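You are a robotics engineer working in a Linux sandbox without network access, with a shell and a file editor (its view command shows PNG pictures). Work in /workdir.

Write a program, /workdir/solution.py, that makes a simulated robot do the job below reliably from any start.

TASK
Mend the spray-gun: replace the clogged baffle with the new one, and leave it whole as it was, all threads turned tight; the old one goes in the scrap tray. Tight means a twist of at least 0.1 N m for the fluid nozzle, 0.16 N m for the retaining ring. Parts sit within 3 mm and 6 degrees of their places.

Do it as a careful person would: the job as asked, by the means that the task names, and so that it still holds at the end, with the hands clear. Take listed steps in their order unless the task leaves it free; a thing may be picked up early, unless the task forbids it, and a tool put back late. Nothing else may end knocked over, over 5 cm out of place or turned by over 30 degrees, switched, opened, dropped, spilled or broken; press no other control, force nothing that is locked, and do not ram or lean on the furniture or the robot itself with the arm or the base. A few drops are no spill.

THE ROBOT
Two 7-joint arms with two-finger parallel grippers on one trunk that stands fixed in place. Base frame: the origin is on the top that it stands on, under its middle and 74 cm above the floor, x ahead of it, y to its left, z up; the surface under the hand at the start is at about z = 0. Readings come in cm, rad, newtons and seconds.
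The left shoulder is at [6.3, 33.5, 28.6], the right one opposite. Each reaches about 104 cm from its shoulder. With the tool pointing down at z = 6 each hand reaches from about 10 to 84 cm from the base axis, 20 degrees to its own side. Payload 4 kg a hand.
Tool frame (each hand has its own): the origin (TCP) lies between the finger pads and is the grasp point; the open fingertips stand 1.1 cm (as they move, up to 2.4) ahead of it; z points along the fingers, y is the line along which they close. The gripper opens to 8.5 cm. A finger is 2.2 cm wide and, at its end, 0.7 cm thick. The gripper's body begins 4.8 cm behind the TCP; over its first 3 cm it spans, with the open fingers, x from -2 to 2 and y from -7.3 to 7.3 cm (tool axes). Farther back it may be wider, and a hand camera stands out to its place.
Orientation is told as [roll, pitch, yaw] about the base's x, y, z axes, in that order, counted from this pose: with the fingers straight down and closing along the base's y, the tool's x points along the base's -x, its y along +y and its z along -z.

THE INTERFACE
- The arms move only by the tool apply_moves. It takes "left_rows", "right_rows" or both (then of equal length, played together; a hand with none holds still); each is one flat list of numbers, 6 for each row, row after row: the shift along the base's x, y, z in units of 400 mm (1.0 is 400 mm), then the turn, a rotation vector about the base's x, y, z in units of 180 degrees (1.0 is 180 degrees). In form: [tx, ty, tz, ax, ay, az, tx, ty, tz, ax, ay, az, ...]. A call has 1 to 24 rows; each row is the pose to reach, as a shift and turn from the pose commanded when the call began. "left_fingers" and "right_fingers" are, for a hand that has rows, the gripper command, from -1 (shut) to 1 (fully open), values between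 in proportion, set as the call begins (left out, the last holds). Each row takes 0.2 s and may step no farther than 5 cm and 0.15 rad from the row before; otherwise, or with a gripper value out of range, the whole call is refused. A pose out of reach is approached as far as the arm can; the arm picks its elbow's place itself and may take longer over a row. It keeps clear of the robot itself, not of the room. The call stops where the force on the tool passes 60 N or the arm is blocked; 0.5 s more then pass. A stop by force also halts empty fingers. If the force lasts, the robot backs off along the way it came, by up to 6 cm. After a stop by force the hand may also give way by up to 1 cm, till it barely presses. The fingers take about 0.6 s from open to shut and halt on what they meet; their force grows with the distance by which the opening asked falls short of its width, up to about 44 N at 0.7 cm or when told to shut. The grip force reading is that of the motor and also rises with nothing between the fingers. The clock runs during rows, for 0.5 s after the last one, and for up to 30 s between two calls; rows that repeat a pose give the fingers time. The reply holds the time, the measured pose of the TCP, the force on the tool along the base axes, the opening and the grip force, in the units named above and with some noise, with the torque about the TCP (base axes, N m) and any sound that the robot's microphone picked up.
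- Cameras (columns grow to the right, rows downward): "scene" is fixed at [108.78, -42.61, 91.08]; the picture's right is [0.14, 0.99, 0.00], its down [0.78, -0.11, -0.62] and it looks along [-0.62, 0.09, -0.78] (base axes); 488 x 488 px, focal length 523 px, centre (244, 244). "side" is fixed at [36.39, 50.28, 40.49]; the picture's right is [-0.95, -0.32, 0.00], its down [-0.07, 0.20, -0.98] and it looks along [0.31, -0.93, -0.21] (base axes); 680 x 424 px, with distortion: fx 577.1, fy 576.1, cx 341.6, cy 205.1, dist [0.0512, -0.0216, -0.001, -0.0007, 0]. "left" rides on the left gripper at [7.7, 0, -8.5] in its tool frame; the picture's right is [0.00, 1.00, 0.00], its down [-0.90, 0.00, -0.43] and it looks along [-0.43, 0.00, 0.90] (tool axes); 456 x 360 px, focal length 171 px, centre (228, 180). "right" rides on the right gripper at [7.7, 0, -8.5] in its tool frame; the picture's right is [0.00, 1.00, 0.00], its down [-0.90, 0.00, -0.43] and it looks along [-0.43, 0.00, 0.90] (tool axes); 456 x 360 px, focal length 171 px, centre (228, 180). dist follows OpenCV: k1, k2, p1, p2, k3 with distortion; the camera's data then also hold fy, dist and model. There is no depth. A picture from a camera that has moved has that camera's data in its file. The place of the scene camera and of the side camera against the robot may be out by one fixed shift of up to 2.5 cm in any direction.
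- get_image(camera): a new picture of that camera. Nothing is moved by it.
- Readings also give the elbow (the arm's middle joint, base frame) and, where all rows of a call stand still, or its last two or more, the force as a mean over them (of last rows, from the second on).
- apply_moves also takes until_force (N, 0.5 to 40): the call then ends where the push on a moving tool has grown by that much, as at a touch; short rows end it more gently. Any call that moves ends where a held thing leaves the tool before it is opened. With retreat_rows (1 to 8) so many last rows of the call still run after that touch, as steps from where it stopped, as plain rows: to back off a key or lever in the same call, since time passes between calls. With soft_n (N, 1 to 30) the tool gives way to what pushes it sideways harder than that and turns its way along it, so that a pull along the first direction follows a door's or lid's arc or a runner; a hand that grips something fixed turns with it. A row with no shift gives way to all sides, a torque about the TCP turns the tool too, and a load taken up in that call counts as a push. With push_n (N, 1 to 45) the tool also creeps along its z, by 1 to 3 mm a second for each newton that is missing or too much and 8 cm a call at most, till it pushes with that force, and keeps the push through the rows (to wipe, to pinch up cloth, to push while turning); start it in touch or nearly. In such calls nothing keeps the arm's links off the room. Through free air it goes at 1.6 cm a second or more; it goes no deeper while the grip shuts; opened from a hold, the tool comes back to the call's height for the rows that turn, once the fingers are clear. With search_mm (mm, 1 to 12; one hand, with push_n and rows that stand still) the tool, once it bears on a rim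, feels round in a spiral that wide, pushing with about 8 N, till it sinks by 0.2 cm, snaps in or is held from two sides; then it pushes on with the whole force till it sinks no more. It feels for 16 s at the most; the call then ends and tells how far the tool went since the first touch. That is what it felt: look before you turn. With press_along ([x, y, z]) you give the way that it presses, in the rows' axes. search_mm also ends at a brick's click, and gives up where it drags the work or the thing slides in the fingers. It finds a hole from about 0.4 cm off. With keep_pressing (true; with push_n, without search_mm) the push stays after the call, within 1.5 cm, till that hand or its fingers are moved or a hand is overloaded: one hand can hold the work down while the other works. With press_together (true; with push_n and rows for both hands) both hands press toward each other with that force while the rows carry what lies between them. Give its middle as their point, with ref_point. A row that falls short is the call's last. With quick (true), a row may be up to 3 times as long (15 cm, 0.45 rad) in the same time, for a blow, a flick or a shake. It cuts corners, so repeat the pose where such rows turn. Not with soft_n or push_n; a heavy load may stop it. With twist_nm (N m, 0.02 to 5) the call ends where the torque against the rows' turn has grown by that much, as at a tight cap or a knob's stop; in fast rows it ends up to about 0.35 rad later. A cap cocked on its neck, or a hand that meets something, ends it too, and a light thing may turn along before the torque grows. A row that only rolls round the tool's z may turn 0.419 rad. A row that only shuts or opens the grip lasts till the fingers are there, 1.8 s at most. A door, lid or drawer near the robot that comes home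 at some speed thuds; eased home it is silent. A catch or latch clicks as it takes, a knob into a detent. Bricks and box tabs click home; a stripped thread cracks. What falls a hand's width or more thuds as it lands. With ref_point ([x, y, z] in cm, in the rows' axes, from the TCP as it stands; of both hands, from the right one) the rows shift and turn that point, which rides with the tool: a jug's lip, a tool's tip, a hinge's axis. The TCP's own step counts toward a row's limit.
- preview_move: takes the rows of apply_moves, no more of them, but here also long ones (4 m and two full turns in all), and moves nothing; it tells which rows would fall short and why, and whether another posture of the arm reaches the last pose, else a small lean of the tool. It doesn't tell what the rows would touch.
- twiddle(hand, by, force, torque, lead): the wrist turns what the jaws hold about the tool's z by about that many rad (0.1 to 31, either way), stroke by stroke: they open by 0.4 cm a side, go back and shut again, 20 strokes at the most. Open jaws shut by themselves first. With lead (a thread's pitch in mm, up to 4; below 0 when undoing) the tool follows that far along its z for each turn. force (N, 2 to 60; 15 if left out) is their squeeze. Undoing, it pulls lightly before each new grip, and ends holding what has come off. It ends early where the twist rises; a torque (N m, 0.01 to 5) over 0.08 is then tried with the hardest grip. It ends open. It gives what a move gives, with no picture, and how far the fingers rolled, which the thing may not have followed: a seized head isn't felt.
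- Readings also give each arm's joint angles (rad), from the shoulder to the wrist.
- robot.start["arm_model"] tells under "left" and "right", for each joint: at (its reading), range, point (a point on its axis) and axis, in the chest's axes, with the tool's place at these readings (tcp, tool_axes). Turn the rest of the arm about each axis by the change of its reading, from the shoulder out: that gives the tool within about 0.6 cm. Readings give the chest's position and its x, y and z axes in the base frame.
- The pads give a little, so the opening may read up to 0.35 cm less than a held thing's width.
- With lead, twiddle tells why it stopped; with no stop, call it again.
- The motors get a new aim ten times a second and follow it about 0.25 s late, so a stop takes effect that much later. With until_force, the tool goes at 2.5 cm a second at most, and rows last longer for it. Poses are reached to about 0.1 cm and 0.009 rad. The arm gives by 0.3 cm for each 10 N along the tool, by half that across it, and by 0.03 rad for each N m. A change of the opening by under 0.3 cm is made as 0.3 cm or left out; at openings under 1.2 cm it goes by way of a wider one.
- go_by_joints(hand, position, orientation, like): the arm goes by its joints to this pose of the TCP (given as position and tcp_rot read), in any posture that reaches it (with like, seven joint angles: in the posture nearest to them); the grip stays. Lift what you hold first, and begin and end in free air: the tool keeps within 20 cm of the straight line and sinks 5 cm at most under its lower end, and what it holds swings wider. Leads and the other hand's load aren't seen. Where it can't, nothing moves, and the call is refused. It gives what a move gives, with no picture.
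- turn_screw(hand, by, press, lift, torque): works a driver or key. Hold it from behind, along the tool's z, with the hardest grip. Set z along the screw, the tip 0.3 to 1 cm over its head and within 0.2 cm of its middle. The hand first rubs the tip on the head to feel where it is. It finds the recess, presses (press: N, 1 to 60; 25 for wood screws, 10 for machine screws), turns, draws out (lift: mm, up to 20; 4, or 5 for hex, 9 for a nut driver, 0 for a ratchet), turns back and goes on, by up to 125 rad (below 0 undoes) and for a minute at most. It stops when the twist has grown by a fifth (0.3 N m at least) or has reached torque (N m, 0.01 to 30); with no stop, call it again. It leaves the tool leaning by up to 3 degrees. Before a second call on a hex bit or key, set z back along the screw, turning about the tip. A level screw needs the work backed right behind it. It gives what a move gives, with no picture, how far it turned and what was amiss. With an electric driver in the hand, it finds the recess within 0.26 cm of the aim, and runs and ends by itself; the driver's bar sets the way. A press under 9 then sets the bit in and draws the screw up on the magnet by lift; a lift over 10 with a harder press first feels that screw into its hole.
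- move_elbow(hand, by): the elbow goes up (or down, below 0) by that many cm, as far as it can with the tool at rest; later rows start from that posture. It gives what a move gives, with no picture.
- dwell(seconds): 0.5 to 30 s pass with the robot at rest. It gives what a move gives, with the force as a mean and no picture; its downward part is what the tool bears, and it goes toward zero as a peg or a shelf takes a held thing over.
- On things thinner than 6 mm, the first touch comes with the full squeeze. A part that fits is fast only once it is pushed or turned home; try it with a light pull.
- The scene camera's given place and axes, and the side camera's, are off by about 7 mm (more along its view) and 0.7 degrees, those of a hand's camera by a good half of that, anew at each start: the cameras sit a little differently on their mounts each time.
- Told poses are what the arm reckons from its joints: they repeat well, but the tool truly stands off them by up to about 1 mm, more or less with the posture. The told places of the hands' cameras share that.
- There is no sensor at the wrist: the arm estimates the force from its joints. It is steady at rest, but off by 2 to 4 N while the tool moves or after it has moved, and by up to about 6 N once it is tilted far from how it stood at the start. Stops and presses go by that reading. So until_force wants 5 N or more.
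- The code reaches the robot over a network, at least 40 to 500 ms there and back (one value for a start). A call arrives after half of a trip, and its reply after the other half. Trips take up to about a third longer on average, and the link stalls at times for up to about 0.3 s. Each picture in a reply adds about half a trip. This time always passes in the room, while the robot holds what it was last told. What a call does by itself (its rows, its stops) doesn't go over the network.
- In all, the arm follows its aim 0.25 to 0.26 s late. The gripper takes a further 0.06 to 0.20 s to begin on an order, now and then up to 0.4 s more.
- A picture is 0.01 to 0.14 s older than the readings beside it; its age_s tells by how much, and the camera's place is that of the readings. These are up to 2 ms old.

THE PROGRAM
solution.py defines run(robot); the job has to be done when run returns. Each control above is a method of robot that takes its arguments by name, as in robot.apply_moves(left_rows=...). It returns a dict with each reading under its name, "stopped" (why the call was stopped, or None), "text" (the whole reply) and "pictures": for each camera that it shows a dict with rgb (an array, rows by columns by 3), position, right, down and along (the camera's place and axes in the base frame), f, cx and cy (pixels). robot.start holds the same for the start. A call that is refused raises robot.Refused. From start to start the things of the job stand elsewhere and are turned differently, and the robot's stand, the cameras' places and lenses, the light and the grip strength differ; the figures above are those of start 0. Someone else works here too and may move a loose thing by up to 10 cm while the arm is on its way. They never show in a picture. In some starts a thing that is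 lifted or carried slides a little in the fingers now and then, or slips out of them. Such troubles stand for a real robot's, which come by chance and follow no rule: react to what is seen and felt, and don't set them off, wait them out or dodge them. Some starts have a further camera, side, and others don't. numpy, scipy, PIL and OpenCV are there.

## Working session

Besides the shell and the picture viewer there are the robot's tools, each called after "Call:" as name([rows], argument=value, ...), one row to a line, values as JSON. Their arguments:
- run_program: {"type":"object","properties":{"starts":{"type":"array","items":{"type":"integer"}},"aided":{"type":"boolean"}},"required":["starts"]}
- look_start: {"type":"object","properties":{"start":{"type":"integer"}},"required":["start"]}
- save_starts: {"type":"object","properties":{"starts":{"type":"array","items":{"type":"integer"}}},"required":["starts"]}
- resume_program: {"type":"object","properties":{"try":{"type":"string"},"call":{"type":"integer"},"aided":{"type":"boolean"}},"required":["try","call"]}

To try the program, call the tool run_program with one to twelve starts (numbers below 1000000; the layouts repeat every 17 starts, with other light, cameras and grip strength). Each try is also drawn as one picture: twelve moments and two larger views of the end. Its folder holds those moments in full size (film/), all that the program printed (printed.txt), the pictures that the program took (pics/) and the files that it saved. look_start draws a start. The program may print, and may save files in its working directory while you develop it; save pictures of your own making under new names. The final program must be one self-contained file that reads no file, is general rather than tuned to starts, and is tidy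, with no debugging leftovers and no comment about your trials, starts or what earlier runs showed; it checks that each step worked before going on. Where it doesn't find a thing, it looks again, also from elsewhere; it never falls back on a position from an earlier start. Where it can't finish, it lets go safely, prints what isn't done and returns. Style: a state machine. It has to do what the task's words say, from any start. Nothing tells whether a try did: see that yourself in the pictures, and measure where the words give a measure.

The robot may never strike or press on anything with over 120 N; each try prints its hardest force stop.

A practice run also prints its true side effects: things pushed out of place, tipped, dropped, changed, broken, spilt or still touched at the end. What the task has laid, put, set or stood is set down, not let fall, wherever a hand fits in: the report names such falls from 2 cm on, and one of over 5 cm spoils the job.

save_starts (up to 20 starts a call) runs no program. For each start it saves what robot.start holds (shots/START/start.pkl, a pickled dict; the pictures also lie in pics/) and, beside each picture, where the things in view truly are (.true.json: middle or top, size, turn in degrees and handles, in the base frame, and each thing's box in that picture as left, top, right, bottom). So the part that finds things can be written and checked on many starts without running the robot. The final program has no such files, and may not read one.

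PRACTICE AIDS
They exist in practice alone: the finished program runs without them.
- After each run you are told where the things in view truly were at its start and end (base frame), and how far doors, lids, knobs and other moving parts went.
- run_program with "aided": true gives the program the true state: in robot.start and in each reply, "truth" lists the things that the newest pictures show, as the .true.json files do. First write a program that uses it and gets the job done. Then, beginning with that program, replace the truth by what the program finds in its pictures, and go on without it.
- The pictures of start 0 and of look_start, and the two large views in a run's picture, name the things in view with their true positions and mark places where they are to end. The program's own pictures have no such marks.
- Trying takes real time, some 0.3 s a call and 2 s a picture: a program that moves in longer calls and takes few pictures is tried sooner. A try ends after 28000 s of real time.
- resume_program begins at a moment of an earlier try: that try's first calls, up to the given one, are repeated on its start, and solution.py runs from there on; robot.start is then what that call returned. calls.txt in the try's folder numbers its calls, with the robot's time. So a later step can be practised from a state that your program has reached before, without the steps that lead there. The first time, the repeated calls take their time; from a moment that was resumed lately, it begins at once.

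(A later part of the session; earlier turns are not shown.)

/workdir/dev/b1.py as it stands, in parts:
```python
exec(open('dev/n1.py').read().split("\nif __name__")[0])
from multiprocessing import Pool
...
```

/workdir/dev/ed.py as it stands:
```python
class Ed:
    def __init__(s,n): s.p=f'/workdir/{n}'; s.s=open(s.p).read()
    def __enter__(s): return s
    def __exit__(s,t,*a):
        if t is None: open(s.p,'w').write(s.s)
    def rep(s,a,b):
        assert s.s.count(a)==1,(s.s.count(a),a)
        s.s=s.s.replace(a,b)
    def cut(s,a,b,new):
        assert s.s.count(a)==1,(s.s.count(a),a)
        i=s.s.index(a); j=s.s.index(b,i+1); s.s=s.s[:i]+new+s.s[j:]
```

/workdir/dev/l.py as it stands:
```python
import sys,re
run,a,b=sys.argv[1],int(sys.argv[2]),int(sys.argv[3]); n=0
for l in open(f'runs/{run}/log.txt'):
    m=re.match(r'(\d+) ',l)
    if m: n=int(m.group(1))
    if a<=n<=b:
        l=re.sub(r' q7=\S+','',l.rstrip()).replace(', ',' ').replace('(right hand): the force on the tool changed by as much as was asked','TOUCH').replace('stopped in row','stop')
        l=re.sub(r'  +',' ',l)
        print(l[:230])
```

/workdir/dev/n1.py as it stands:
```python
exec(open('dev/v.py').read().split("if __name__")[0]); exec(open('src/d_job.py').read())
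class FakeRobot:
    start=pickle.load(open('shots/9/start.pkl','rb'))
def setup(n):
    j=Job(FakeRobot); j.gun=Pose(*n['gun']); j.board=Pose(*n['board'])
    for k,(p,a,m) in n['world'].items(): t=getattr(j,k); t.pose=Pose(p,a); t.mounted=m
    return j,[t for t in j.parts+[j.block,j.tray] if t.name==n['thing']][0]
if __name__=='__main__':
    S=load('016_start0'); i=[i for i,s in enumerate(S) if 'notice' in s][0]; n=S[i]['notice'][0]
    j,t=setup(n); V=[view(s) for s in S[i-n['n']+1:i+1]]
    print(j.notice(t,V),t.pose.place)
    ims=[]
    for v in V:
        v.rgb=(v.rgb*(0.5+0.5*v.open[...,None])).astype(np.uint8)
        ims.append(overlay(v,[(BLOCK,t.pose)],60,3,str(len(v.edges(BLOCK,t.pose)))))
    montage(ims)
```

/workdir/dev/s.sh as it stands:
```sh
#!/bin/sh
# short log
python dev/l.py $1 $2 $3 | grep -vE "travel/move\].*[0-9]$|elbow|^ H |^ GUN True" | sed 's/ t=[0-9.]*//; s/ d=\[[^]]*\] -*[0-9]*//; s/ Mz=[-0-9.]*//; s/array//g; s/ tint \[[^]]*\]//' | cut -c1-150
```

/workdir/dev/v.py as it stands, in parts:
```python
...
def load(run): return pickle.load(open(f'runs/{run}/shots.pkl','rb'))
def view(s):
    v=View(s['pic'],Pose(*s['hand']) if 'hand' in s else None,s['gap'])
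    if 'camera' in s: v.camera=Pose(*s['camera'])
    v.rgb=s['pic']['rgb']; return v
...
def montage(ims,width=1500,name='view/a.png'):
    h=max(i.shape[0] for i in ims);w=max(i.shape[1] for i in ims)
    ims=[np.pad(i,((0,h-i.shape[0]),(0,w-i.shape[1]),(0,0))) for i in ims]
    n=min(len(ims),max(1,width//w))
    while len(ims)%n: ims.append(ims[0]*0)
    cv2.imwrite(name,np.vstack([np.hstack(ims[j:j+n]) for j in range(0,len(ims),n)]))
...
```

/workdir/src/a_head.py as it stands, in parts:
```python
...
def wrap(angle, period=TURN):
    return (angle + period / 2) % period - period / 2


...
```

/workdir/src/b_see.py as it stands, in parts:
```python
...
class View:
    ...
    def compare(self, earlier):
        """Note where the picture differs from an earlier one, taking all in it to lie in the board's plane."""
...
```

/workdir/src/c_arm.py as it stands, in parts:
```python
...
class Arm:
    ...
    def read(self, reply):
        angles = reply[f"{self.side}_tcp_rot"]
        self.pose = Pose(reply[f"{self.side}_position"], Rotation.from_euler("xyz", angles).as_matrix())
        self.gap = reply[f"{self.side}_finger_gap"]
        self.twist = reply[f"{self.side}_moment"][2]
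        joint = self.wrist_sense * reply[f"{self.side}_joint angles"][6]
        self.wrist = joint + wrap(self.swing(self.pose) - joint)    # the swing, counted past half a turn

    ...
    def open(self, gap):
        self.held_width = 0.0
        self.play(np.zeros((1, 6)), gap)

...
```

Call:
run_program(starts=[13,14,15,16,17,18,19,20,21,23], aided=true)

```text
start 13: the program ran to its end; ended at 723 s after 368 calls; force stops 0; side effects: none; picture: runs/018_start13/film.png
truly, at the start (base frame, cm): new baffle middle [56.1, -48.0, 1.7], turned -136.0 degrees; air cap middle [54.1, -37.1, 16.8], turned 135.0 degrees; retaining ring middle [54.1, -37.1, 14.7], turned 135.0 degrees; gun scrap top [72.7, -48.1, 1.6], turned 151.0 degrees; leaflet middle [37.5, -57.7, 13.3], turned 141.0 degrees; clamped spray gun middle [51.2, -34.2, 7.7], turned 135.0 degrees; spray gun work board middle [55.5, -33.6, 1.3], turned 135.0 degrees
truly, at the end (base frame, cm): new baffle middle [54.1, -37.1, 14.7], turned -56.0 degrees; air cap middle [54.1, -37.1, 16.8], turned 134.0 degrees; retaining ring middle [54.1, -37.1, 14.7], turned 123.0 degrees; clogged baffle middle [73.0, -48.0, 2.1], turned 150.0 degrees; gun scrap top [72.7, -48.0, 1.6], turned 151.0 degrees; clamped spray gun middle [51.2, -34.2, 7.7], turned 135.0 degrees; spray gun work board middle [55.5, -33.6, 1.3], turned 135.0 degrees; leaflet middle [37.5, -57.7, 13.3], turned 141.0 degrees; scrap tray middle [72.7, -48.0, 2.5], turned 151.0 degrees
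DROP fluid noz board 148; DROP air cap board 242; DROP retaining board 282; Done: the new baffle is in, both threads are tight and the old baffle is in the tray.
fin0 sur4 | uns29 par44 | par59 | uns74 res97 | scr113 | mou131 | sea153 exa163 mou173 | tig188 | sea247 exa257 mou267 | sea287 exa297 mou307 | ali315 | tig322 | ins361 real 1913
{'new baffl': ([54.1, -37.1, 14.7], -56.0, 0), 'fluid noz': ([54.1, -37.1, 15.4], 110.0, 0), 'clogged b': ([73.0, -48.0, 2.1], 150.0, 0)}

start 14: the program ran to its end; ended at 261 s after 119 calls; force stops 0; side effects: none; picture: runs/018_start14/film.png
truly, at the start (base frame, cm): new baffle middle [78.2, -51.2, 1.7], turned 108.0 degrees; air cap middle [57.6, -40.6, 16.8], turned 135.0 degrees; fluid nozzle middle [57.6, -40.6, 15.4], turned 135.0 degrees; retaining ring middle [57.6, -40.6, 14.7], turned 135.0 degrees; gun scrap top [67.3, -54.7, 1.6], turned -130.0 degrees; leaflet middle [37.2, -58.7, 13.3], turned 131.0 degrees; clamped spray gun middle [54.7, -37.7, 7.7], turned 135.0 degrees
truly, at the end (base frame, cm): new baffle middle [78.2, -51.2, 1.7], turned 108.0 degrees; air cap middle [44.0, -46.6, 1.4], turned 41.0 degrees; fluid nozzle middle [57.7, -40.6, 15.4], turned 135.0 degrees; retaining ring middle [48.4, -22.2, 2.5], turned 140.0 degrees; clogged baffle middle [57.7, -40.6, 14.7], turned 135.0 degrees; gun scrap top [67.3, -54.7, 1.6], turned -130.0 degrees; leaflet middle [37.1, -58.7, 13.3], turned 131.0 degrees; clamped spray gun middle [54.7, -37.7, 7.7], turned 135.0 degrees; spray gun work board middle [59.1, -37.1, 1.3], turned 135.0 degrees; scrap tray middle [67.3, -54.7, 2.5], turned -130.0 degrees
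DROP air cap gun 60; Not done: the step GRIP keeps failing. Left to do or to check: park the air cap, rest the fluid nozzle, scrap the clogged baffle, mount the new baffle, mount the fluid nozzle, tighten the fluid nozzle, mount the air cap, mount the retaining ring, align the air cap, tighten the retaining ring.
fin0 sur4 | uns29 par44 | sea64 exa73 real 656
{'new baffl': ([78.2, -51.2, 1.7], 108.0, 0), 'fluid noz': ([57.7, -40.6, 15.4], 135.0, 0), 'clogged b': ([57.7, -40.6, 14.7], 135.0, 0)}

start 15: the program ran to its end; ended at 861 s after 424 calls; force stops 0; side effects: none; picture: runs/018_start15/film.png
truly, at the start (base frame, cm): new baffle middle [64.9, -31.8, 1.7], turned 54.0 degrees; air cap middle [54.1, -37.1, 16.8], turned 135.0 degrees; retaining ring middle [54.1, -37.1, 14.7], turned 135.0 degrees; gun scrap top [72.1, -47.7, 1.6], turned -73.0 degrees; leaflet middle [32.3, -55.2, 13.3], turned 132.0 degrees; clamped spray gun middle [51.2, -34.2, 7.7], turned 135.0 degrees; spray gun work board middle [55.5, -33.6, 1.3], turned 135.0 degrees
truly, at the end (base frame, cm): new baffle middle [54.1, -37.1, 14.7], turned 61.0 degrees; air cap middle [54.0, -37.2, 16.8], turned -46.0 degrees; retaining ring middle [54.1, -37.2, 14.7], turned 123.0 degrees; clogged baffle middle [72.2, -47.5, 2.1], turned 146.0 degrees; gun scrap top [72.1, -47.7, 1.6], turned -73.0 degrees; clamped spray gun middle [51.2, -34.2, 7.7], turned 135.0 degrees; spray gun work board middle [55.5, -33.6, 1.3], turned 135.0 degrees; scrap tray middle [72.1, -47.7, 2.5], turned -73.0 degrees; leaflet middle [31.4, -55.6, 13.3], turned 134.0 degrees
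DROP air cap gun 59; DROP clogged b gun 203; DROP new baffl board 244; Done: the new baffle is in, both threads are tight and the old baffle is in the tray.
fin0 sur4 | uns29 par44 | sea63 exa72 par84 sea93 exa104 par117 sea126 exa137 par148 | uns164 res187 | sea207 exa217 scr226 | sea249 exa259 mou269 | mou286 | tig299 | mou348 | mou363 | ali371 | tig378 | ins417 real 2112
{'new baffl': ([54.1, -37.1, 14.7], 61.0, 0), 'fluid noz': ([54.1, -37.2, 15.4], 125.0, 0), 'clogged b': ([72.2, -47.5, 2.1], 146.0, 0)}

start 16: the program ran to its end; ended at 215 s after 76 calls; force stops 0; side effects: none; picture: runs/018_start16/film.png
truly, at the start (base frame, cm): new baffle middle [72.9, -35.7, 1.7], turned 64.0 degrees; air cap middle [54.1, -37.1, 16.8], turned 135.0 degrees; retaining ring middle [54.1, -37.1, 14.7], turned 135.0 degrees; gun scrap top [70.2, -52.9, 1.6], turned 46.0 degrees
truly, at the end (base frame, cm): new baffle middle [72.9, -35.7, 1.7], turned 64.0 degrees; air cap middle [82.8, -43.0, 2.6], turned 52.0 degrees; fluid nozzle middle [54.1, -37.1, 15.4], turned 135.0 degrees; retaining ring middle [44.6, -18.8, 2.5], turned 141.0 degrees; clogged baffle middle [54.1, -37.1, 14.7], turned 135.0 degrees; gun scrap top [70.2, -52.9, 1.6], turned 46.0 degrees; clamped spray gun middle [51.2, -34.2, 7.7], turned 135.0 degrees; spray gun work board middle [55.5, -33.6, 1.3], turned 135.0 degrees; leaflet middle [37.6, -61.6, 13.3], turned 125.0 degrees; scrap tray middle [70.2, -52.9, 2.5], turned 46.0 degrees
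DROP air cap gun 59; Not done: the place of the air cap is out of reach. Left to do or to check: park the air cap, rest the fluid nozzle, scrap the clogged baffle, mount the new baffle, mount the fluid nozzle, tighten the fluid nozzle, mount the air cap, mount the retaining ring, align the air cap, tighten the retaining ring.
fin0 sur4 | uns29 par44 | sea63 exa72 real 547
{'new baffl': ([72.9, -35.7, 1.7], 64.0, 0), 'fluid noz': ([54.1, -37.1, 15.4], 135.0, 0), 'clogged b': ([54.1, -37.1, 14.7], 135.0, 0)}

start 17: the program ran to its end; ended at 273 s after 118 calls; force stops 1, the hardest at 80 N; side effects: none; picture: runs/018_start17/film.png
truly, at the start (base frame, cm): new baffle middle [66.9, -32.8, 1.7], turned -32.0 degrees; air cap middle [54.1, -37.1, 16.8], turned 135.0 degrees; retaining ring middle [54.1, -37.1, 14.7], turned 135.0 degrees; gun scrap top [70.3, -51.6, 1.6], turned 164.0 degrees; leaflet middle [41.7, -63.9, 13.3], turned 135.0 degrees; clamped spray gun middle [51.2, -34.2, 7.7], turned 135.0 degrees; spray gun work board middle [55.5, -33.6, 1.3], turned 135.0 degrees
truly, at the end (base frame, cm): new baffle middle [66.9, -32.8, 1.7], turned -32.0 degrees; air cap middle [73.1, -39.8, 2.9], turned 137.0 degrees; fluid nozzle middle [58.5, -42.2, 2.0], turned -125.0 degrees; retaining ring middle [44.6, -19.0, 2.5], turned 141.0 degrees; clogged baffle middle [54.1, -37.1, 14.7], turned 135.0 degrees; gun scrap top [70.3, -51.6, 1.6], turned 164.0 degrees; clamped spray gun middle [51.2, -34.2, 7.7], turned 135.0 degrees; spray gun work board middle [55.5, -33.6, 1.3], turned 135.0 degrees; scrap tray middle [70.3, -51.6, 2.5], turned 164.0 degrees; leaflet middle [41.7, -63.9, 13.3], turned 135.0 degrees
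DROP fluid noz gun 98; Not done: the arm is blocked. Left to do or to check: rest the fluid nozzle, scrap the clogged baffle, mount the new baffle, mount the fluid nozzle, tighten the fluid nozzle, mount the air cap, mount the retaining ring, align the air cap, tighten the retaining ring.
fin0 sur4 | uns29 par44 | par59 | uns75 sea102 exa111 real 767
{'new baffl': ([66.9, -32.8, 1.7], -32.0, 0), 'fluid noz': ([58.5, -42.2, 2.0], -125.0, 90), 'clogged b': ([54.1, -37.1, 14.7], 135.0, 0)}

start 18: the program ran to its end; ended at 447 s after 169 calls; force stops 0; side effects: none; picture: runs/018_start18/film.png
truly, at the start (base frame, cm): new baffle middle [71.4, -38.5, 1.7], turned 161.0 degrees; air cap middle [54.1, -37.1, 16.8], turned 135.0 degrees; retaining ring middle [54.1, -37.1, 14.7], turned 135.0 degrees; gun scrap top [63.8, -50.5, 1.6], turned 133.0 degrees; leaflet middle [33.7, -51.0, 13.3], turned 134.0 degrees
truly, at the end (base frame, cm): new baffle middle [71.4, -38.5, 1.7], turned 161.0 degrees; air cap middle [59.0, -24.5, 2.9], turned 136.0 degrees; fluid nozzle middle [68.2, -38.4, 2.0], turned 49.0 degrees; retaining ring middle [45.5, -18.1, 2.5], turned 125.0 degrees; clogged baffle middle [54.2, -37.1, 14.7], turned 137.0 degrees; gun scrap top [63.8, -50.5, 1.6], turned 133.0 degrees; clamped spray gun middle [51.2, -34.2, 7.7], turned 135.0 degrees; spray gun work board middle [55.5, -33.6, 1.3], turned 135.0 degrees; leaflet middle [33.7, -51.0, 13.3], turned 134.0 degrees; scrap tray middle [63.8, -50.5, 2.5], turned 133.0 degrees
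DROP air cap gun 59; DROP fluid noz gun 152; Not done: the place of the fluid nozzle is out of reach. Left to do or to check: rest the fluid nozzle, scrap the clogged baffle, mount the new baffle, mount the fluid nozzle, tighten the fluid nozzle, mount the air cap, mount the retaining ring, align the air cap, tighten the retaining ring.
fin0 sur4 | uns29 par44 | sea63 exa72 par85 sea93 exa104 par113 | uns129 sea156 exa165 real 1100
{'new baffl': ([71.4, -38.5, 1.7], 161.0, 0), 'fluid noz': ([68.2, -38.4, 2.0], 49.0, 90), 'clogged b': ([54.2, -37.1, 14.7], 137.0, 0)}

start 19: the program ran to its end; ended at 755 s after 395 calls; force stops 0; side effects: none; picture: runs/018_start19/film.png
truly, at the start (base frame, cm): new baffle middle [66.0, -33.9, 1.7], turned 16.0 degrees; air cap middle [54.1, -37.1, 16.8], turned 135.0 degrees; retaining ring middle [54.1, -37.1, 14.7], turned 135.0 degrees; gun scrap top [67.9, -57.3, 1.6], turned 135.0 degrees; leaflet middle [39.3, -61.3, 13.3], turned 140.0 degrees
truly, at the end (base frame, cm): new baffle middle [54.1, -37.1, 14.7], turned -26.0 degrees; air cap middle [54.0, -37.1, 16.8], turned 135.0 degrees; retaining ring middle [54.1, -37.1, 14.7], turned 122.0 degrees; clogged baffle middle [68.1, -57.3, 2.1], turned 135.0 degrees; gun scrap top [67.9, -57.3, 1.6], turned 135.0 degrees; clamped spray gun middle [51.2, -34.2, 7.7], turned 135.0 degrees; spray gun work board middle [55.5, -33.6, 1.3], turned 135.0 degrees; leaflet middle [39.3, -61.3, 13.3], turned 140.0 degrees; scrap tray middle [67.9, -57.3, 2.5], turned 135.0 degrees
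DROP air cap gun 59; DROP fluid noz board 200; DROP retaining board 312; Done: the new baffle is in, both threads are tight and the old baffle is in the tray.
fin0 sur4 | uns29 par44 | sea63 exa72 par81 sea89 exa100 par111 | uns127 res150 | scr166 | mou184 | sea205 exa215 mou224 | tig237 | mou297 | sea317 exa327 mou337 | ali345 | tig353 | ins388 real 1853
{'new baffl': ([54.1, -37.1, 14.7], -26.0, 0), 'fluid noz': ([54.1, -37.1, 15.4], 92.0, 0), 'clogged b': ([68.1, -57.3, 2.1], 135.0, 0)}

start 20: the program ran to its end; ended at 773 s after 411 calls; force stops 0; side effects: none; picture: runs/018_start20/film.png
truly, at the start (base frame, cm): new baffle middle [72.5, -37.1, 1.7], turned -102.0 degrees; air cap middle [54.1, -37.1, 16.8], turned 135.0 degrees; retaining ring middle [54.1, -37.1, 14.7], turned 135.0 degrees; gun scrap top [72.3, -53.1, 1.6], turned 67.0 degrees; leaflet middle [32.8, -54.0, 13.3], turned 136.0 degrees; clamped spray gun middle [51.2, -34.2, 7.7], turned 135.0 degrees
truly, at the end (base frame, cm): new baffle middle [72.6, -37.0, 1.7], turned -102.0 degrees; air cap middle [63.1, -47.0, 2.9], turned 101.0 degrees; fluid nozzle middle [39.6, -27.2, 3.3], turned -94.0 degrees; retaining ring middle [45.6, -18.1, 2.5], turned 125.0 degrees; clogged baffle middle [54.1, -37.1, 14.7], turned 135.0 degrees; gun scrap top [72.3, -53.1, 1.6], turned 67.0 degrees; clamped spray gun middle [51.2, -34.2, 7.7], turned 135.0 degrees; spray gun work board middle [55.5, -33.6, 1.3], turned 135.0 degrees; leaflet middle [32.8, -54.0, 13.3], turned 136.0 degrees
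DROP fluid noz gun 99; Not done: the step SEARCH keeps failing. Left to do or to check: rest the fluid nozzle, scrap the clogged baffle, mount the new baffle, mount the fluid nozzle, tighten the fluid nozzle, mount the air cap, mount the retaining ring, align the air cap, tighten the retaining ring.
fin0 sur4 | uns29 par44 | par60 | uns76 sea103 exa112 sea130 exa141 par151 sea158 exa168 res181 sea205 res215 sea238 res248 sea271 res281 sea304 res314 sea337 res347 sea370 res380 sea387 exa398 real 1986
{'new baffl': ([72.6, -37.0, 1.7], -102.0, 0), 'fluid noz': ([39.6, -27.2, 3.3], -94.0, 15), 'clogged b': ([54.1, -37.1, 14.7], 135.0, 0)}

start 21: the program ran to its end; ended at 861 s after 441 calls; force stops 0; side effects: none; picture: runs/018_start21/film.png
truly, at the start (base frame, cm): new baffle middle [64.3, -45.4, 1.7], turned -156.0 degrees; air cap middle [54.1, -37.1, 16.8], turned 135.0 degrees; retaining ring middle [54.1, -37.1, 14.7], turned 135.0 degrees; gun scrap top [74.1, -51.1, 1.6], turned -143.0 degrees; leaflet middle [36.6, -55.7, 13.3], turned 132.0 degrees; clamped spray gun middle [51.2, -34.2, 7.7], turned 135.0 degrees
truly, at the end (base frame, cm): new baffle middle [53.9, -37.1, 14.7], turned -122.0 degrees; air cap middle [53.9, -37.1, 16.8], turned 132.0 degrees; retaining ring middle [54.0, -37.2, 14.7], turned 124.0 degrees; clogged baffle middle [74.3, -51.0, 2.1], turned 175.0 degrees; gun scrap top [74.1, -51.1, 1.6], turned -143.0 degrees; clamped spray gun middle [51.1, -34.2, 7.7], turned 135.0 degrees; spray gun work board middle [55.5, -33.6, 1.3], turned 135.0 degrees; scrap tray middle [74.1, -51.1, 2.5], turned -143.0 degrees; leaflet middle [31.4, -60.2, 13.3], turned 119.0 degrees
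DROP fluid noz gun 98; DROP clogged b gun 216; DROP air cap board 340; Done: the new baffle is in, both threads are tight and the old baffle is in the tray.
fin0 sur4 | uns29 par44 | par59 | uns75 sea102 exa111 par121 sea129 exa140 sea147 exa158 res173 sea181 exa192 res201 | sea220 exa230 scr240 | mou258 | mou274 | tig286 | sea345 exa355 mou365 | mou380 | ali388 | tig395 | ins434 real 2071
{'new baffl': ([53.9, -37.1, 14.7], -122.0, 0), 'fluid noz': ([54.0, -37.2, 15.4], 51.0, 0), 'clogged b': ([74.3, -51.0, 2.1], 175.0, 0)}

start 23: the program ran to its end; ended at 349 s after 179 calls; force stops 0; side effects: gun baffle old was dropped, not set down; picture: runs/018_start23/film.png
truly, at the start (base frame, cm): new baffle middle [64.9, -44.5, 1.7], turned 109.0 degrees; air cap middle [54.1, -37.1, 16.8], turned 135.0 degrees; retaining ring middle [54.1, -37.1, 14.7], turned 135.0 degrees; gun scrap top [75.0, -51.1, 1.6], turned -57.0 degrees; clamped spray gun middle [51.2, -34.2, 7.7], turned 135.0 degrees; leaflet middle [34.6, -54.1, 13.3], turned 130.0 degrees
truly, at the end (base frame, cm): new baffle middle [64.9, -44.4, 1.7], turned 109.0 degrees; air cap middle [69.1, -34.4, 2.9], turned 136.0 degrees; fluid nozzle middle [39.8, -27.6, 3.3], turned 90.0 degrees; retaining ring middle [51.8, -17.7, 2.5], turned 125.0 degrees; clogged baffle middle [48.6, -50.2, 1.6], turned 136.0 degrees; gun scrap top [75.1, -51.1, 1.6], turned -57.0 degrees; leaflet middle [34.6, -54.1, 13.3], turned 130.0 degrees; clamped spray gun middle [51.3, -34.2, 7.7], turned 135.0 degrees; spray gun work board middle [55.6, -33.6, 1.3], turned 135.0 degrees; scrap tray middle [75.1, -51.1, 2.5], turned -57.0 degrees
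DROP clogged b gun 113; Not done: the step GRIP keeps failing. Left to do or to check: scrap the clogged baffle, mount the new baffle, mount the fluid nozzle, tighten the fluid nozzle, mount the air cap, mount the retaining ring, align the air cap, tighten the retaining ring.
fin0 sur4 | uns29 par44 | par59 | uns74 res97 | sea117 exa127 real 904
{'new baffl': ([64.9, -44.4, 1.7], 109.0, 0), 'fluid noz': ([39.8, -27.6, 3.3], 90.0, 0), 'clogged b': ([48.6, -50.2, 1.6], 136.0, 90)}
```

```bash
cd /workdir; grep -h -A1 "NOTICE" runs/018_start*/log.txt | grep -v "^--" | paste - - | grep -vE "block|tray" | grep -v "new baffle" | sed 's/(array.*true/true/; s/ *NOTICE //; s/ yaw [-0-9.]*//; s/  */ /g; s/\[ /[/g; s/CANDS//' | cut -c1-150
```

```text
fluid nozzle True true [39.0, -27.5, 4.7] tilt 0 14s	  0.98@[38.9 -27.4 4.7]/0 0.76@[38.3 -27.1 3.3]/0 0.58@[54.2 -36.8 15.8]/0 0.39@[38.3 -27.1 3.5]/
fluid nozzle True true [39.0, -27.5, 4.7] tilt 0 1s	  0.97@[38.8 -27.5 4.7]/0 0.93@[38.1 -27.4 3.3]/0 0.92@[38.4 -27.4 3.5]/105 0.62@[37.6 -27.5 3.5]/
air cap True true [68.9, -34.3, 2.9] tilt 0 32s	  1.38@[68.9 -34.3 2.8]/0 1.20@[69.3 -34.4 2.5]/139 0.92@[68.4 -34.4 2.6]/73 0.87@[54. -36.9 16.8]/0
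air cap True true [68.9, -34.3, 2.9] tilt 0 2s	  1.67@[68.9 -34.3 2.8]/0 1.10@[69.3 -33.7 2.8]/180 0.83@[68.8 -34.7 2.6]/111 0.77@[69. -33.7 2.6]/96
retaining ring True true [44.8, -18.9, 2.5] tilt 0 12s	  2.46@[44.7 -18.8 2.5]/0 2.24@[44.8 -18.9 2.5]/180 1.34@[44.9 -19.1 3.3]/90 1.25@[45. -19.1 3.
retaining ring True true [44.8, -18.9, 2.5] tilt 0 1s	  2.53@[44.8 -18.9 2.5]/0 2.05@[44.8 -18.9 2.6]/180 1.30@[44.9 -18.7 3.3]/90 1.25@[45.1 -18.7 3.
air cap True true [44.0, -46.6, 1.4] tilt 97 23s	  0.93@[44.1 -46.1 1.6]/180 0.91@[43.8 -46.5 1.4]/86 0.88@[43.1 -46.8 1.4]/110 0.80@[43.2 -46.4 1.6]/
air cap True true [44.0, -46.6, 1.4] tilt 97 2s	  1.33@[43.9 -46.2 1.4]/108 0.89@[41.9 -46. 1.4]/98 0.81@[43.7 -45.8 1.4]/107 0.59@[44.3 -46.5 1.6]/18
air cap True true [53.8, -62.6, 1.4] tilt 98 16s	  1.04@[54.6 -63.5 1.4]/108 0.96@[54.2 -61.6 1.6]/180 0.83@[54.4 -62.4 1.6]/0 0.80@[53.7 -62.6 1.4]/6
air cap True true [53.8, -62.6, 1.4] tilt 98 2s	  1.10@[53.9 -62.6 1.4]/101 0.95@[54.1 -63.2 1.4]/115 0.60@[54.2 -62.4 1.4]/82 0.54@[53.1 -62.8 1.4]/1
air cap True true [58.9, -24.4, 2.6] tilt 98 42s	  0.78@[59. -25.1 2.8]/180 0.74@[59.3 -24. 2.6]/85 0.70@[58.8 -24.5 2.6]/98 0.68@[59.4 -24.6 2.8]/0
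air cap True true [58.9, -24.4, 2.6] tilt 98 2s	  1.01@[59. -24.5 2.6]/100 0.70@[59.4 -24. 2.6]/115 0.62@[59.4 -24.5 2.6]/97 0.60@[59.3 -25.8 2.6]/106
air cap True true [58.9, -24.4, 2.9] tilt 0 38s	  1.23@[58.8 -24.4 2.8]/0 1.12@[59.2 -24.3 2.6]/144 0.63@[58.9 -25. 2.6]/74 0.48@[58.4 -24.2 2.6]/79
air cap True true [58.9, -24.4, 2.9] tilt 0 2s	  1.30@[58.9 -24.4 2.8]/0 1.15@[58.9 -24.6 2.6]/138 0.65@[59.2 -23.9 2.6]/100 0.65@[58.9 -24.7 2.6]/98
clogged baffle True true [65.5, -40.3, 1.7] tilt 0 8s	  1.27@[65.5 -40.3 1.7]/0 0.77@[54.1 -37.2 14.7]/0 0.57@[35.6 -49.2 1.6]/90 0.53@[35. -49.1 1.6]
clogged baffle True true [65.5, -40.3, 1.7] tilt 0 0s	  1.39@[65.5 -40.3 1.7]/0 0.67@[65.5 -40.6 2.8]/90 0.66@[65.5 -40.6 2.8]/90 0.38@[64.5 -40.7 2.8
air cap True true [82.8, -43.0, 2.6] tilt 98 17s	  1.45@[82.5 -43. 2.6]/104 0.87@[81.8 -42.4 2.6]/82 0.79@[82.1 -42.5 2.8]/0 0.78@[82.5 -42.8 2.6]/90
fluid nozzle True true [58.5, -42.2, 2.0] tilt 90 8s	  0.82@[58.2 -40.2 2. ]/80 0.80@[58.8 -41.1 2. ]/92 0.73@[58.7 -40.7 2. ]/92 0.67@[58.9 -41.2 2.1
air cap True true [61.2, -31.9, 2.6] tilt 98 23s	  0.87@[60.7 -33.1 2.6]/82 0.87@[61.2 -31.7 2.6]/96 0.79@[60.6 -31.4 2.8]/180 0.75@[60.2 -32. 2.6]/98
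air cap True true [61.2, -31.9, 2.6] tilt 98 2s	  1.37@[61.1 -31.7 2.6]/100 0.77@[60.4 -32.2 2.6]/120 0.71@[61.2 -32.6 2.6]/117 0.66@[61.8 -31.1 2.8]/
air cap True true [59.0, -24.3, 2.9] tilt 0 24s	  1.54@[59. -24.2 2.8]/0 1.18@[59.2 -24.1 2.6]/139 0.82@[58.5 -24.6 2.6]/69 0.72@[59.2 -23.9 2.6]/99
air cap True true [59.0, -24.3, 2.9] tilt 0 4s	  1.84@[59. -24.3 2.8]/0 0.97@[59.1 -23.6 2.8]/180 0.85@[59. -24.7 2.6]/113 0.78@[59.3 -24.6 2.6]/92
fluid nozzle True true [68.2, -38.4, 2.0] tilt 90 8s	  0.91@[14.2 -35.1 0.9]/98 0.91@[14.6 -35.2 0.9]/90 0.91@[68.3 -38.2 2.1]/109 0.88@[14.5 -34.5 0.
air cap True true [74.8, -47.9, 2.6] tilt 98 18s	  1.18@[75.7 -48.6 2.7]/131 0.97@[75. -48. 2.6]/98 0.81@[75.5 -48.2 2.8]/0 0.69@[76.8 -48.4 2.6]/99
air cap True true [74.8, -47.9, 2.6] tilt 98 1s	  1.49@[74.9 -48. 2.6]/98 0.87@[75.3 -48. 2.6]/96 0.82@[75.1 -48.1 2.8]/0 0.74@[76. -48.9 2.8]/180
air cap True true [71.7, -39.8, 2.9] tilt 0 16s	  1.33@[71.6 -39.7 2.8]/0 1.32@[71.9 -39.6 2.5]/142 0.77@[71.1 -39.6 2.6]/75 0.46@[71.4 -40. 2.6]/97
air cap True true [71.7, -39.8, 2.9] tilt 0 2s	  1.51@[71.6 -39.9 2.8]/0 1.06@[72.4 -39.7 2.8]/180 0.89@[71.2 -40. 2.6]/110 0.77@[71.9 -39.9 2.6]/77
fluid nozzle True true [38.8, -27.4, 4.7] tilt 0 11s	  1.04@[38.7 -27.4 4.7]/0 0.91@[45.3 -17.2 1.9]/79 0.58@[54.5 -37. 15.8]/0 0.51@[38.2 -27.1 3.4]/
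fluid nozzle True true [38.8, -27.4, 4.7] tilt 0 1s	  1.00@[38.7 -27.4 4.7]/0 0.75@[38. -27.6 3.5]/90 0.59@[37.9 -27.3 3.5]/94 0.55@[37.2 -27.6 3.5]/8
retaining ring True true [44.7, -18.9, 2.5] tilt 0 11s	  2.42@[44.6 -18.8 2.5]/0 2.26@[44.6 -18.9 2.5]/180 1.38@[44.8 -19.1 3.3]/90 1.27@[44.9 -19.2 3
retaining ring True true [44.7, -18.9, 2.5] tilt 0 1s	  2.53@[44.7 -18.9 2.5]/0 2.03@[44.7 -18.8 2.6]/180 1.31@[44.2 -19.9 3.4]/90 1.13@[44.8 -18.6 3.
fluid nozzle True true [58.1, -49.3, 2.0] tilt 90 9s	  0.96@[59.2 -52.2 2.1]/129 0.92@[60.3 -52. 3.3]/0 0.76@[60.4 -51.3 2. ]/88 0.71@[58.5 -49.6 2.1]
fluid nozzle True true [58.1, -49.3, 2.0] tilt 90 1s	  0.78@[58.9 -51.7 2. ]/84 0.78@[60.2 -51.7 3.3]/0 0.69@[60.4 -51.8 2. ]/85 0.66@[58.9 -51.5 2.1]
fluid nozzle True true [56.7, -49.1, 2.0] tilt 90 9s	  0.78@[57.2 -49.4 2.1]/81 0.77@[57. -49.2 2.1]/124 0.72@[58. -49. 2.1]/104 0.59@[60.2 -53.4 3.3]
fluid nozzle True true [56.7, -49.1, 2.0] tilt 90 1s	  0.82@[56.7 -49.2 2.1]/88 0.72@[56.8 -49.6 2.1]/94 0.67@[56.2 -49.1 2.1]/89 0.65@[57.5 -49.2 2.1
fluid nozzle True true [59.0, -24.4, 2.0] tilt 90 12s	  0.84@[59.1 -24.1 2.1]/51 0.74@[58.6 -23.6 2.1]/126 0.72@[45.8 -20.3 2. ]/89 0.64@[63. -47.3 3.
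fluid nozzle True true [59.0, -24.4, 2.0] tilt 90 1s	  0.95@[59. -24.5 2.1]/91 0.65@[58.9 -24.7 2.1]/104 0.61@[58.9 -23.8 2.1]/90 0.52@[59.6 -25.2 3.3
fluid nozzle True true [39.7, -27.5, 3.3] tilt 0 10s	  1.08@[39.7 -27.5 3.3]/0 0.85@[40. -27.7 4.7]/0 0.64@[62.9 -47.3 3.3]/0 0.49@[39.2 -26.9 3.5]/80
fluid nozzle True true [39.7, -27.5, 3.3] tilt 0 1s	  1.12@[40.4 -27.5 4.7]/0 1.10@[39.8 -27.5 3.3]/0 0.55@[39.6 -27.3 3.4]/92 0.54@[39.6 -27.8 3.4]/9
fluid nozzle True true [59.7, -35.3, 3.4] tilt 90 10s	  0.72@[59.7 -35.3 3.3]/68 0.70@[40. -28.2 3.3]/0 0.67@[59.1 -35.5 3.2]/110 0.60@[60.9 -36.8 2.1
fluid nozzle True true [59.7, -35.3, 3.4] tilt 90 1s	  1.11@[59.6 -35.4 3.3]/90 1.05@[59.2 -35.1 3.2]/88 1.00@[59.3 -35.7 3.3]/92 0.82@[60.3 -35. 3.2]
fluid nozzle True true [58.7, -24.3, 2.0] tilt 90 8s	  1.49@[51.5 -72.2 2.1]/0 1.47@[51.4 -74.9 0.9]/99 1.16@[16.1 -35. 0.9]/98 1.09@[18.5 -35.1 2.1]/
fluid nozzle True true [58.7, -24.3, 2.0] tilt 90 0s	  0.80@[50.6 -71.9 0.9]/84 0.62@[50. -71.5 0.8]/94 0.44@[51.4 -71.5 0.9]/95 0.41@[51.1 -71.8 0.9]
fluid nozzle True true [58.7, -24.3, 2.0] tilt 90 13s	  0.75@[58.6 -24.3 2.1]/85 0.68@[40. -28.2 3.3]/0 0.54@[58.6 -24.1 2.1]/107 0.53@[36.2 -55.3 2.1
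fluid nozzle True true [58.7, -24.3, 2.0] tilt 90 1s	  1.11@[58.7 -24.3 2.1]/90 0.77@[58.5 -23.6 2.1]/90 0.69@[59.2 -24.8 2. ]/90 0.66@[58. -24.1 2.1]
fluid nozzle True true [39.6, -27.7, 3.3] tilt 0 13s	  1.47@[39.3 -27.8 3.3]/0 1.10@[39.7 -28. 4.7]/0 0.82@[38.5 -27.8 3.5]/61 0.53@[36.1 -55.7 2.1]/0
fluid nozzle True true [39.6, -27.7, 3.3] tilt 0 1s	  1.70@[39.5 -27.7 3.3]/0 1.51@[40.1 -28. 4.7]/0 0.70@[38.8 -27.2 3.5]/85 0.69@[39.8 -27.2 3.5]/88
clogged baffle True true [56.1, -28.3, 1.7] tilt 0 7s	  1.35@[56. -28.3 1.7]/0 1.17@[54. -37.3 14.7]/0 0.85@[33.6 -52. 1.6]/90 0.78@[56.5 -30.5 2.8]/9
clogged baffle True true [56.1, -28.3, 1.7] tilt 0 0s	  1.88@[56.1 -28.4 1.7]/0 0.82@[56.1 -28.2 2.7]/90 0.81@[56.6 -27.9 2.7]/90
air cap True true [68.8, -34.1, 2.9] tilt 0 37s	  1.67@[68.7 -34. 2.8]/0 1.45@[69. -34.1 2.6]/143 0.94@[68.2 -34.1 2.6]/74 0.90@[69.1 -33.9 2.6]/101
air cap True true [68.8, -34.1, 2.9] tilt 0 2s	  1.98@[68.8 -34.1 2.8]/0 1.13@[69.3 -33.6 2.8]/180 0.91@[68.5 -34.5 2.6]/112 0.81@[68.8 -34.5 2.6]/94
clogged baffle True true [48.6, -50.2, 1.6] tilt 90 4s	  1.12@[48.7 -50.4 1.6]/90 1.12@[48.7 -50.4 1.6]/90 0.93@[54.2 -37. 14.7]/0 0.76@[69. -35.5 2.8
clogged baffle True true [48.6, -50.2, 1.6] tilt 90 0s	  0.96@[48.5 -50.2 1.6]/90 0.96@[48.5 -50.2 1.6]/90 0.38@[48.2 -50.9 0.5]/0
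```

```bash
cd /workdir && cat >> dev/n1.py <<'E'
E
python - <<'E'
exec(open('/workdir/dev/ed.py').read())
with Ed('dev/n1.py') as e:
    e.rep("\nif __name__=='__main__':","""
def cases(run):
    S=load(run); first=[i for i,s in enumerate(S) if 'notice' in s][0]; ref=[view(s) for s in S[first-8:first-4]]
    for i,s in enumerate(S):
        for n in s.get('notice',[]):
            def make(i=i,n=n):
                j,t=setup(n); V=[view(s) for s in S[i-n['n']+1:i+1]]; j.lookouts=[(v.hand,v) for v in ref]
                if i>first:
                    j.part=t if t in j.parts else j.nozzle
                    if n['near'] is None:
                        for v in V: v.compare(min(ref,key=lambda r:abs(wrap(r.hand.yaw-v.hand.yaw))))
                return j,t,V
            yield i,n,s['truth'].get(n['thing']),make
if __name__=='__main__':""")
E
cat > dev/n3.py <<'E'
exec(open('dev/n1.py').read().split("\nif __name__")[0])
ims=[]
for run,k in (('018_start21',1),('018_start20',0),('018_start17',0)):
    i,n,T,make=[c for c in cases(run) if 'fluid' in c[1]['thing'] and c[1]['near'] is None][k]
    j,t,V=make()
    for v in V:
        if v is V[1] or v is V[2]: ims.append(v.rgb[:300,40:415,::-1]); ims.append(np.repeat((v.colour[:300,40:415,3:]*255).astype(np.uint8),3,2))
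montage(ims)
E
python dev/n3.py
```

```text
(no output)
```

View /workdir/view/a.png

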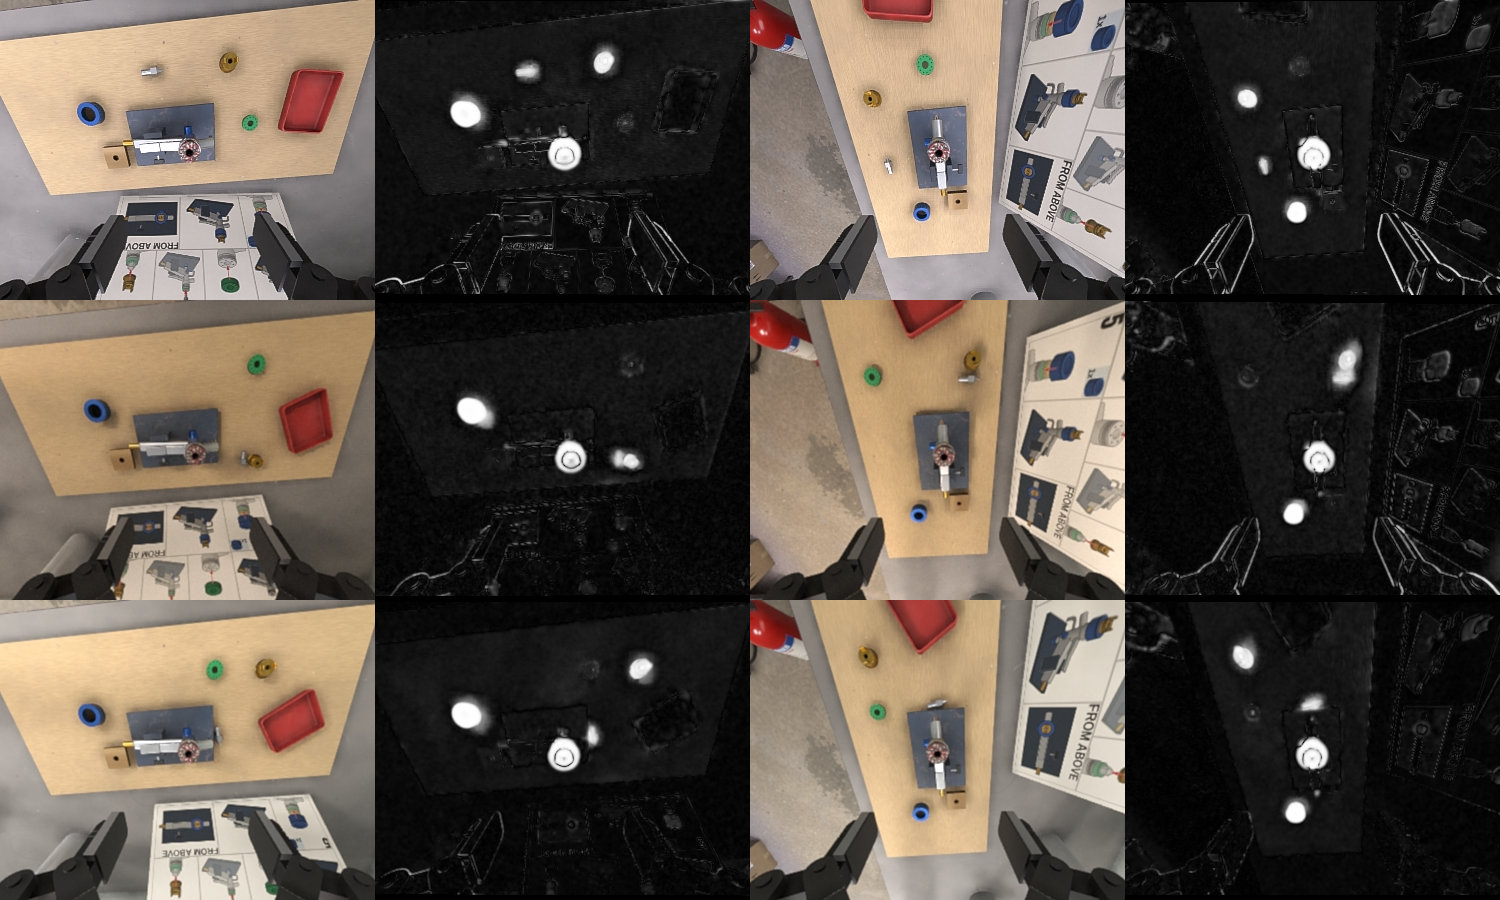

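```bash
cd /workdir && f() { dev/s.sh 018_start$1 $2 $3 | grep -E "$4" | cut -c1-130; echo; }; f 14 73 92 "stop|SIGHT|MOVED"; f 23 127 146 "stop|SIGHT|MOVED"; python dev/l.py 018_start17 112 116 | cut -c1-170; f 20 181 192 "stop|SIGHT|MOVED|HOLD"; python dev/l.py 018_start20 183 187 | grep "^ H"; grep -B2 "MOVED leaflet" runs/018_start21/log.txt | grep -E "^[0-9]+ \[|leaflet" | sed 's/ t=.* p=/ /; s/Mz.*//' | cut -c1-120 | head -12
```

```text
 SIGHT air cap True score 1.55 [ 43.7 -46.33 1.3 ] yaw -25.8 tilt 108 true [44.0 -46.6 1.4] yaw 41.0 tilt 97
81 [grip] p=[44.42 -46.87 3.62] e=[ -0.2 -19.8 142.4] F=[-0.2 -1.6 2.4] gap=4.25 stop 10 TOUCH; the
 SIGHT air cap True score 1.54 [ 43.59 -46.3 1.23] yaw -25.0 tilt 108 true [44.0 -46.6 1.4] yaw 41.0 tilt 97
85 [grip] p=[44.2 -46.78 3.62] e=[ 0. -20.1 143.8] F=[-0.3 -1.0 3.3] gap=4.27 stop 10 TOUCH; the
 SIGHT air cap True score 1.50 [ 43.58 -46.28 1.17] yaw -26.3 tilt 108 true [44.0 -46.6 1.4] yaw 41.0 tilt 97
89 [grip] p=[44.23 -46.76 3.62] e=[ 0. -20.2 142.8] F=[0.2 -1.7 2.1] gap=4.27 stop 10 TOUCH; the
 SIGHT air cap True score 1.52 [ 43.54 -46.25 1.12] yaw -25.4 tilt 108 true [44.0 -46.6 1.4] yaw 41.0 tilt 97

 SIGHT clogged baffle True score 1.60 [ 48.81 -50.08 1.55] yaw -134.6 tilt 90 true [48.6 -50.2 1.6] yaw 136.0 tilt 90
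137 [grip] p=[49.48 -49.42 5.75] e=[-0.1 41.4 44.6] F=[-0.3 -1.0 1.2] gap=4.72 stop 6 TOUCH; the
 SIGHT clogged baffle True score 1.53 [ 48.79 -49.99 1.54] yaw -134.7 tilt 90 true [48.6 -50.2 1.6] yaw 136.0 tilt 90
141 [grip] p=[49.62 -49.31 6.1] e=[ 0.3 41.7 45.5] F=[1.8 -0.6 1.9] gap=4.72 stop 5 TOUCH; the
 SIGHT clogged baffle True score 1.44 [ 48.8 -50.04 1.53] yaw -134.6 tilt 90 true [48.6 -50.2 1.6] yaw 136.0 tilt 90
145 [grip] p=[49.62 -49.19 6.45] e=[-0.2 42.2 45.1] F=[-0.1 0.1 0.6] gap=4.72 stop 4 TOUCH; the

112 [examine/travel/move] t=262.4 d=[ 4.25 -3.43 -8.51] 16 p=[58.15 -40.43 23.56] e=[ 0. 0. 56.5] F=[-1.0 -0.7 0.6] Mz=0.05 gap=8.5
113 [examine/travel/move] t=264.0 d=[ -0.01 0. -13.57] 0 p=[57.83 -40.31 15.9] e=[ 3.1 -0.1 56.7] F=[-1.4 -0.8 3.4] Mz=0.11 gap=8.61 stops so far: 1 the hardest at 80 N s
 MOVED fluid nozzle [58.5 -42.2 2.0] -122.0 -> [58.5 -42.2 2.0] -126.0 tilt 90
114 [examine/travel/move] t=265.2 d=[ 0.3 -0.11 -5.95] -0 p=[57.82 -40.3 15.99] e=[ 1.9 -0.1 56.8] F=[-1.1 -0.6 4.0] Mz=0.07 gap=8.61 stops so far: 1 the hardest at 80 N 
115 [give_up/open] t=266.0 d=[0. 0. 0.] 0 p=[57.83 -40.31 16.01] e=[ 1.7 -0.1 56.8] F=[-1.4 -0.8 3.9] Mz=0.07 gap=8.61 stops so far: 1 the hardest at 80 N
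116 [give_up] t=273.1 d=[ 0. 0. 16.01] -0 p=[57.82 -40.23 31.91] e=[ 1.6 -0.2 56.8] F=[-1.4 -1.3 0.0] Mz=0.12 gap=8.5 stops so far: 1 the hardest at 80 N
 HOLD mid [-0.47 0.03 -2.31] lean -49 yaw 179.9 score 0.45
 SIGHT nozzle's block True score 0.65 [ 39.51 -27.45 1.85] yaw 44.7 tilt 0
188 [rest/insert/touch] p=[38.53 -25.72 4.98] e=[ 0.3 49.4 120. ] F=[1.0 1.1 -0.4] gap=1.68 stop 8 TOUCH; the
190 [rest/insert/touch] p=[38.53 -25.63 4.99] e=[ -0.5 49.5 119.7] F=[1.7 -1.7 0.1] gap=1.68 stop 5 TOUCH; the
192 [rest/insert/touch] p=[38.58 -25.65 4.98] e=[ 0.3 49.1 120.3] F=[0.5 -0.5 1.9] gap=1.68 stop 4 TOUCH; the

 H fluid nozzle [-0. -0. -2.38] tilt 47 yaw 167 -57.0 at [60.2 -25.6] [19.1 23.3]
 H fluid nozzle [ 0.02 0.02 -2.43] tilt 47 yaw 167 -73.0 at [37.3 -23.8] [19.0 23.3]
 H fluid nozzle [-0.23 0.06 -2.54] tilt 1 yaw 147 -93.0 at [38.4 -25.6] [4.6 8.9]
 HOLD mid [-0.47 0.03 -2.31] lean -49 yaw 179.9 score 0.45
 H fluid nozzle [-0.21 0.06 -2.51] tilt 1 yaw 147 -93.0 at [39.5 -27.5] [2.9 7.2]
141 [examine/travel/move] [51.54, -72.21, 23.47] e=[  -0.3    0.1 -153.6] F=[-0.4, -0.7, 1.7] 
142 [examine/travel/move] [51.73, -72.01, 10.87] e=[  -0.2    0.  -153.5] F=[2.4, 1.0, 5.0] 
      MOVED leaflet [36.6, -55.7, 13.3] 132.0 -> [35.1, -57.3, 13.3] 127.0 tilt 0
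145 [grip/travel/move] [49.6, -70.46, 23.47] e=[  0.1   0.  121. ] F=[-1.0, -0.1, 0.9] 
146 [grip/travel/move] [49.7, -70.36, 6.88] e=[  0.8  55.8 121.6] F=[2.3, 2.5, 0.4] 
      MOVED leaflet [35.0, -57.4, 13.3] 127.0 -> [31.5, -59.9, 13.3] 118.0 tilt 0
173 [lift] [59.84, -25.42, 5.88] e=[ -0.1  42.  -43.1] F=[1.1, -2.3, 2.2] 
      MOVED leaflet [31.4, -60.0, 13.3] 118.0 -> [31.4, -60.2, 13.3] 119.0 tilt 0
```

```bash
cd /workdir && python - <<'E'
import json,glob,numpy as np
for n in range(17):
    T={}
    for f in glob.glob(f'shots/{n}/pics/*.true.json')+glob.glob(f'shots/{n}/*.true.json'):
        d=json.load(open(f))
        for t in (d if isinstance(d,list) else d.get('things',[])): T[t['name']]=t
    L=T.get('leaflet'); G=T.get('air cap')
    if not L: continue
    c=np.array(L['centre'][:2])-G['centre'][:2]; a=np.radians(135)
    print(n,'along',round(c@[np.cos(a),np.sin(a)],1),'behind',round(c@[-np.sin(a),np.cos(a)]+3.5-16,1),L['yaw'],{k:v for k,v in L.items() if k in('size','foot_top_z')})
E
```

```text
1 along 4.5 behind 11.7 134.0 {'size': [42.0, 19.3, 26.5], 'foot_top_z': [0.0, 26.5]}
2 along -6.6 behind 15.1 140.0 {'size': [42.0, 19.3, 26.5], 'foot_top_z': [0.0, 26.5]}
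3 along 3.2 behind 14.4 136.0 {'size': [42.0, 19.3, 26.5], 'foot_top_z': [0.0, 26.5]}
4 along -0.8 behind 13.0 132.0 {'size': [42.0, 19.3, 26.5], 'foot_top_z': [0.0, 26.5]}
5 along -6.8 behind 17.8 144.0 {'size': [42.0, 19.3, 26.5], 'foot_top_z': [0.0, 26.5]}
6 along 1.8 behind 13.3 130.0 {'size': [42.0, 19.3, 26.5], 'foot_top_z': [0.0, 26.5]}
7 along -9.2 behind 15.2 140.0 {'size': [42.0, 19.3, 26.5], 'foot_top_z': [0.0, 26.5]}
8 along -9.3 behind 18.9 143.0 {'size': [42.0, 19.3, 26.5], 'foot_top_z': [0.0, 26.5]}
9 along -5.5 behind 15.8 141.0 {'size': [42.0, 19.3, 26.5], 'foot_top_z': [0.0, 26.5]}
10 along -11.8 behind 17.1 151.0 {'size': [42.0, 19.3, 26.5], 'foot_top_z': [0.0, 26.5]}
11 along -3.4 behind 16.8 145.0 {'size': [42.0, 19.3, 26.5], 'foot_top_z': [0.0, 26.5]}
12 along -3.0 behind 17.9 127.0 {'size': [42.0, 19.3, 26.5], 'foot_top_z': [0.0, 26.5]}
13 along -2.8 behind 13.8 141.0 {'size': [42.0, 19.3, 26.5], 'foot_top_z': [0.0, 26.5]}
14 along 1.6 behind 14.7 131.0 {'size': [42.0, 19.3, 26.5], 'foot_top_z': [0.0, 26.5]}
15 along 2.6 behind 15.7 132.0 {'size': [42.0, 19.3, 26.5], 'foot_top_z': [0.0, 26.5]}
```

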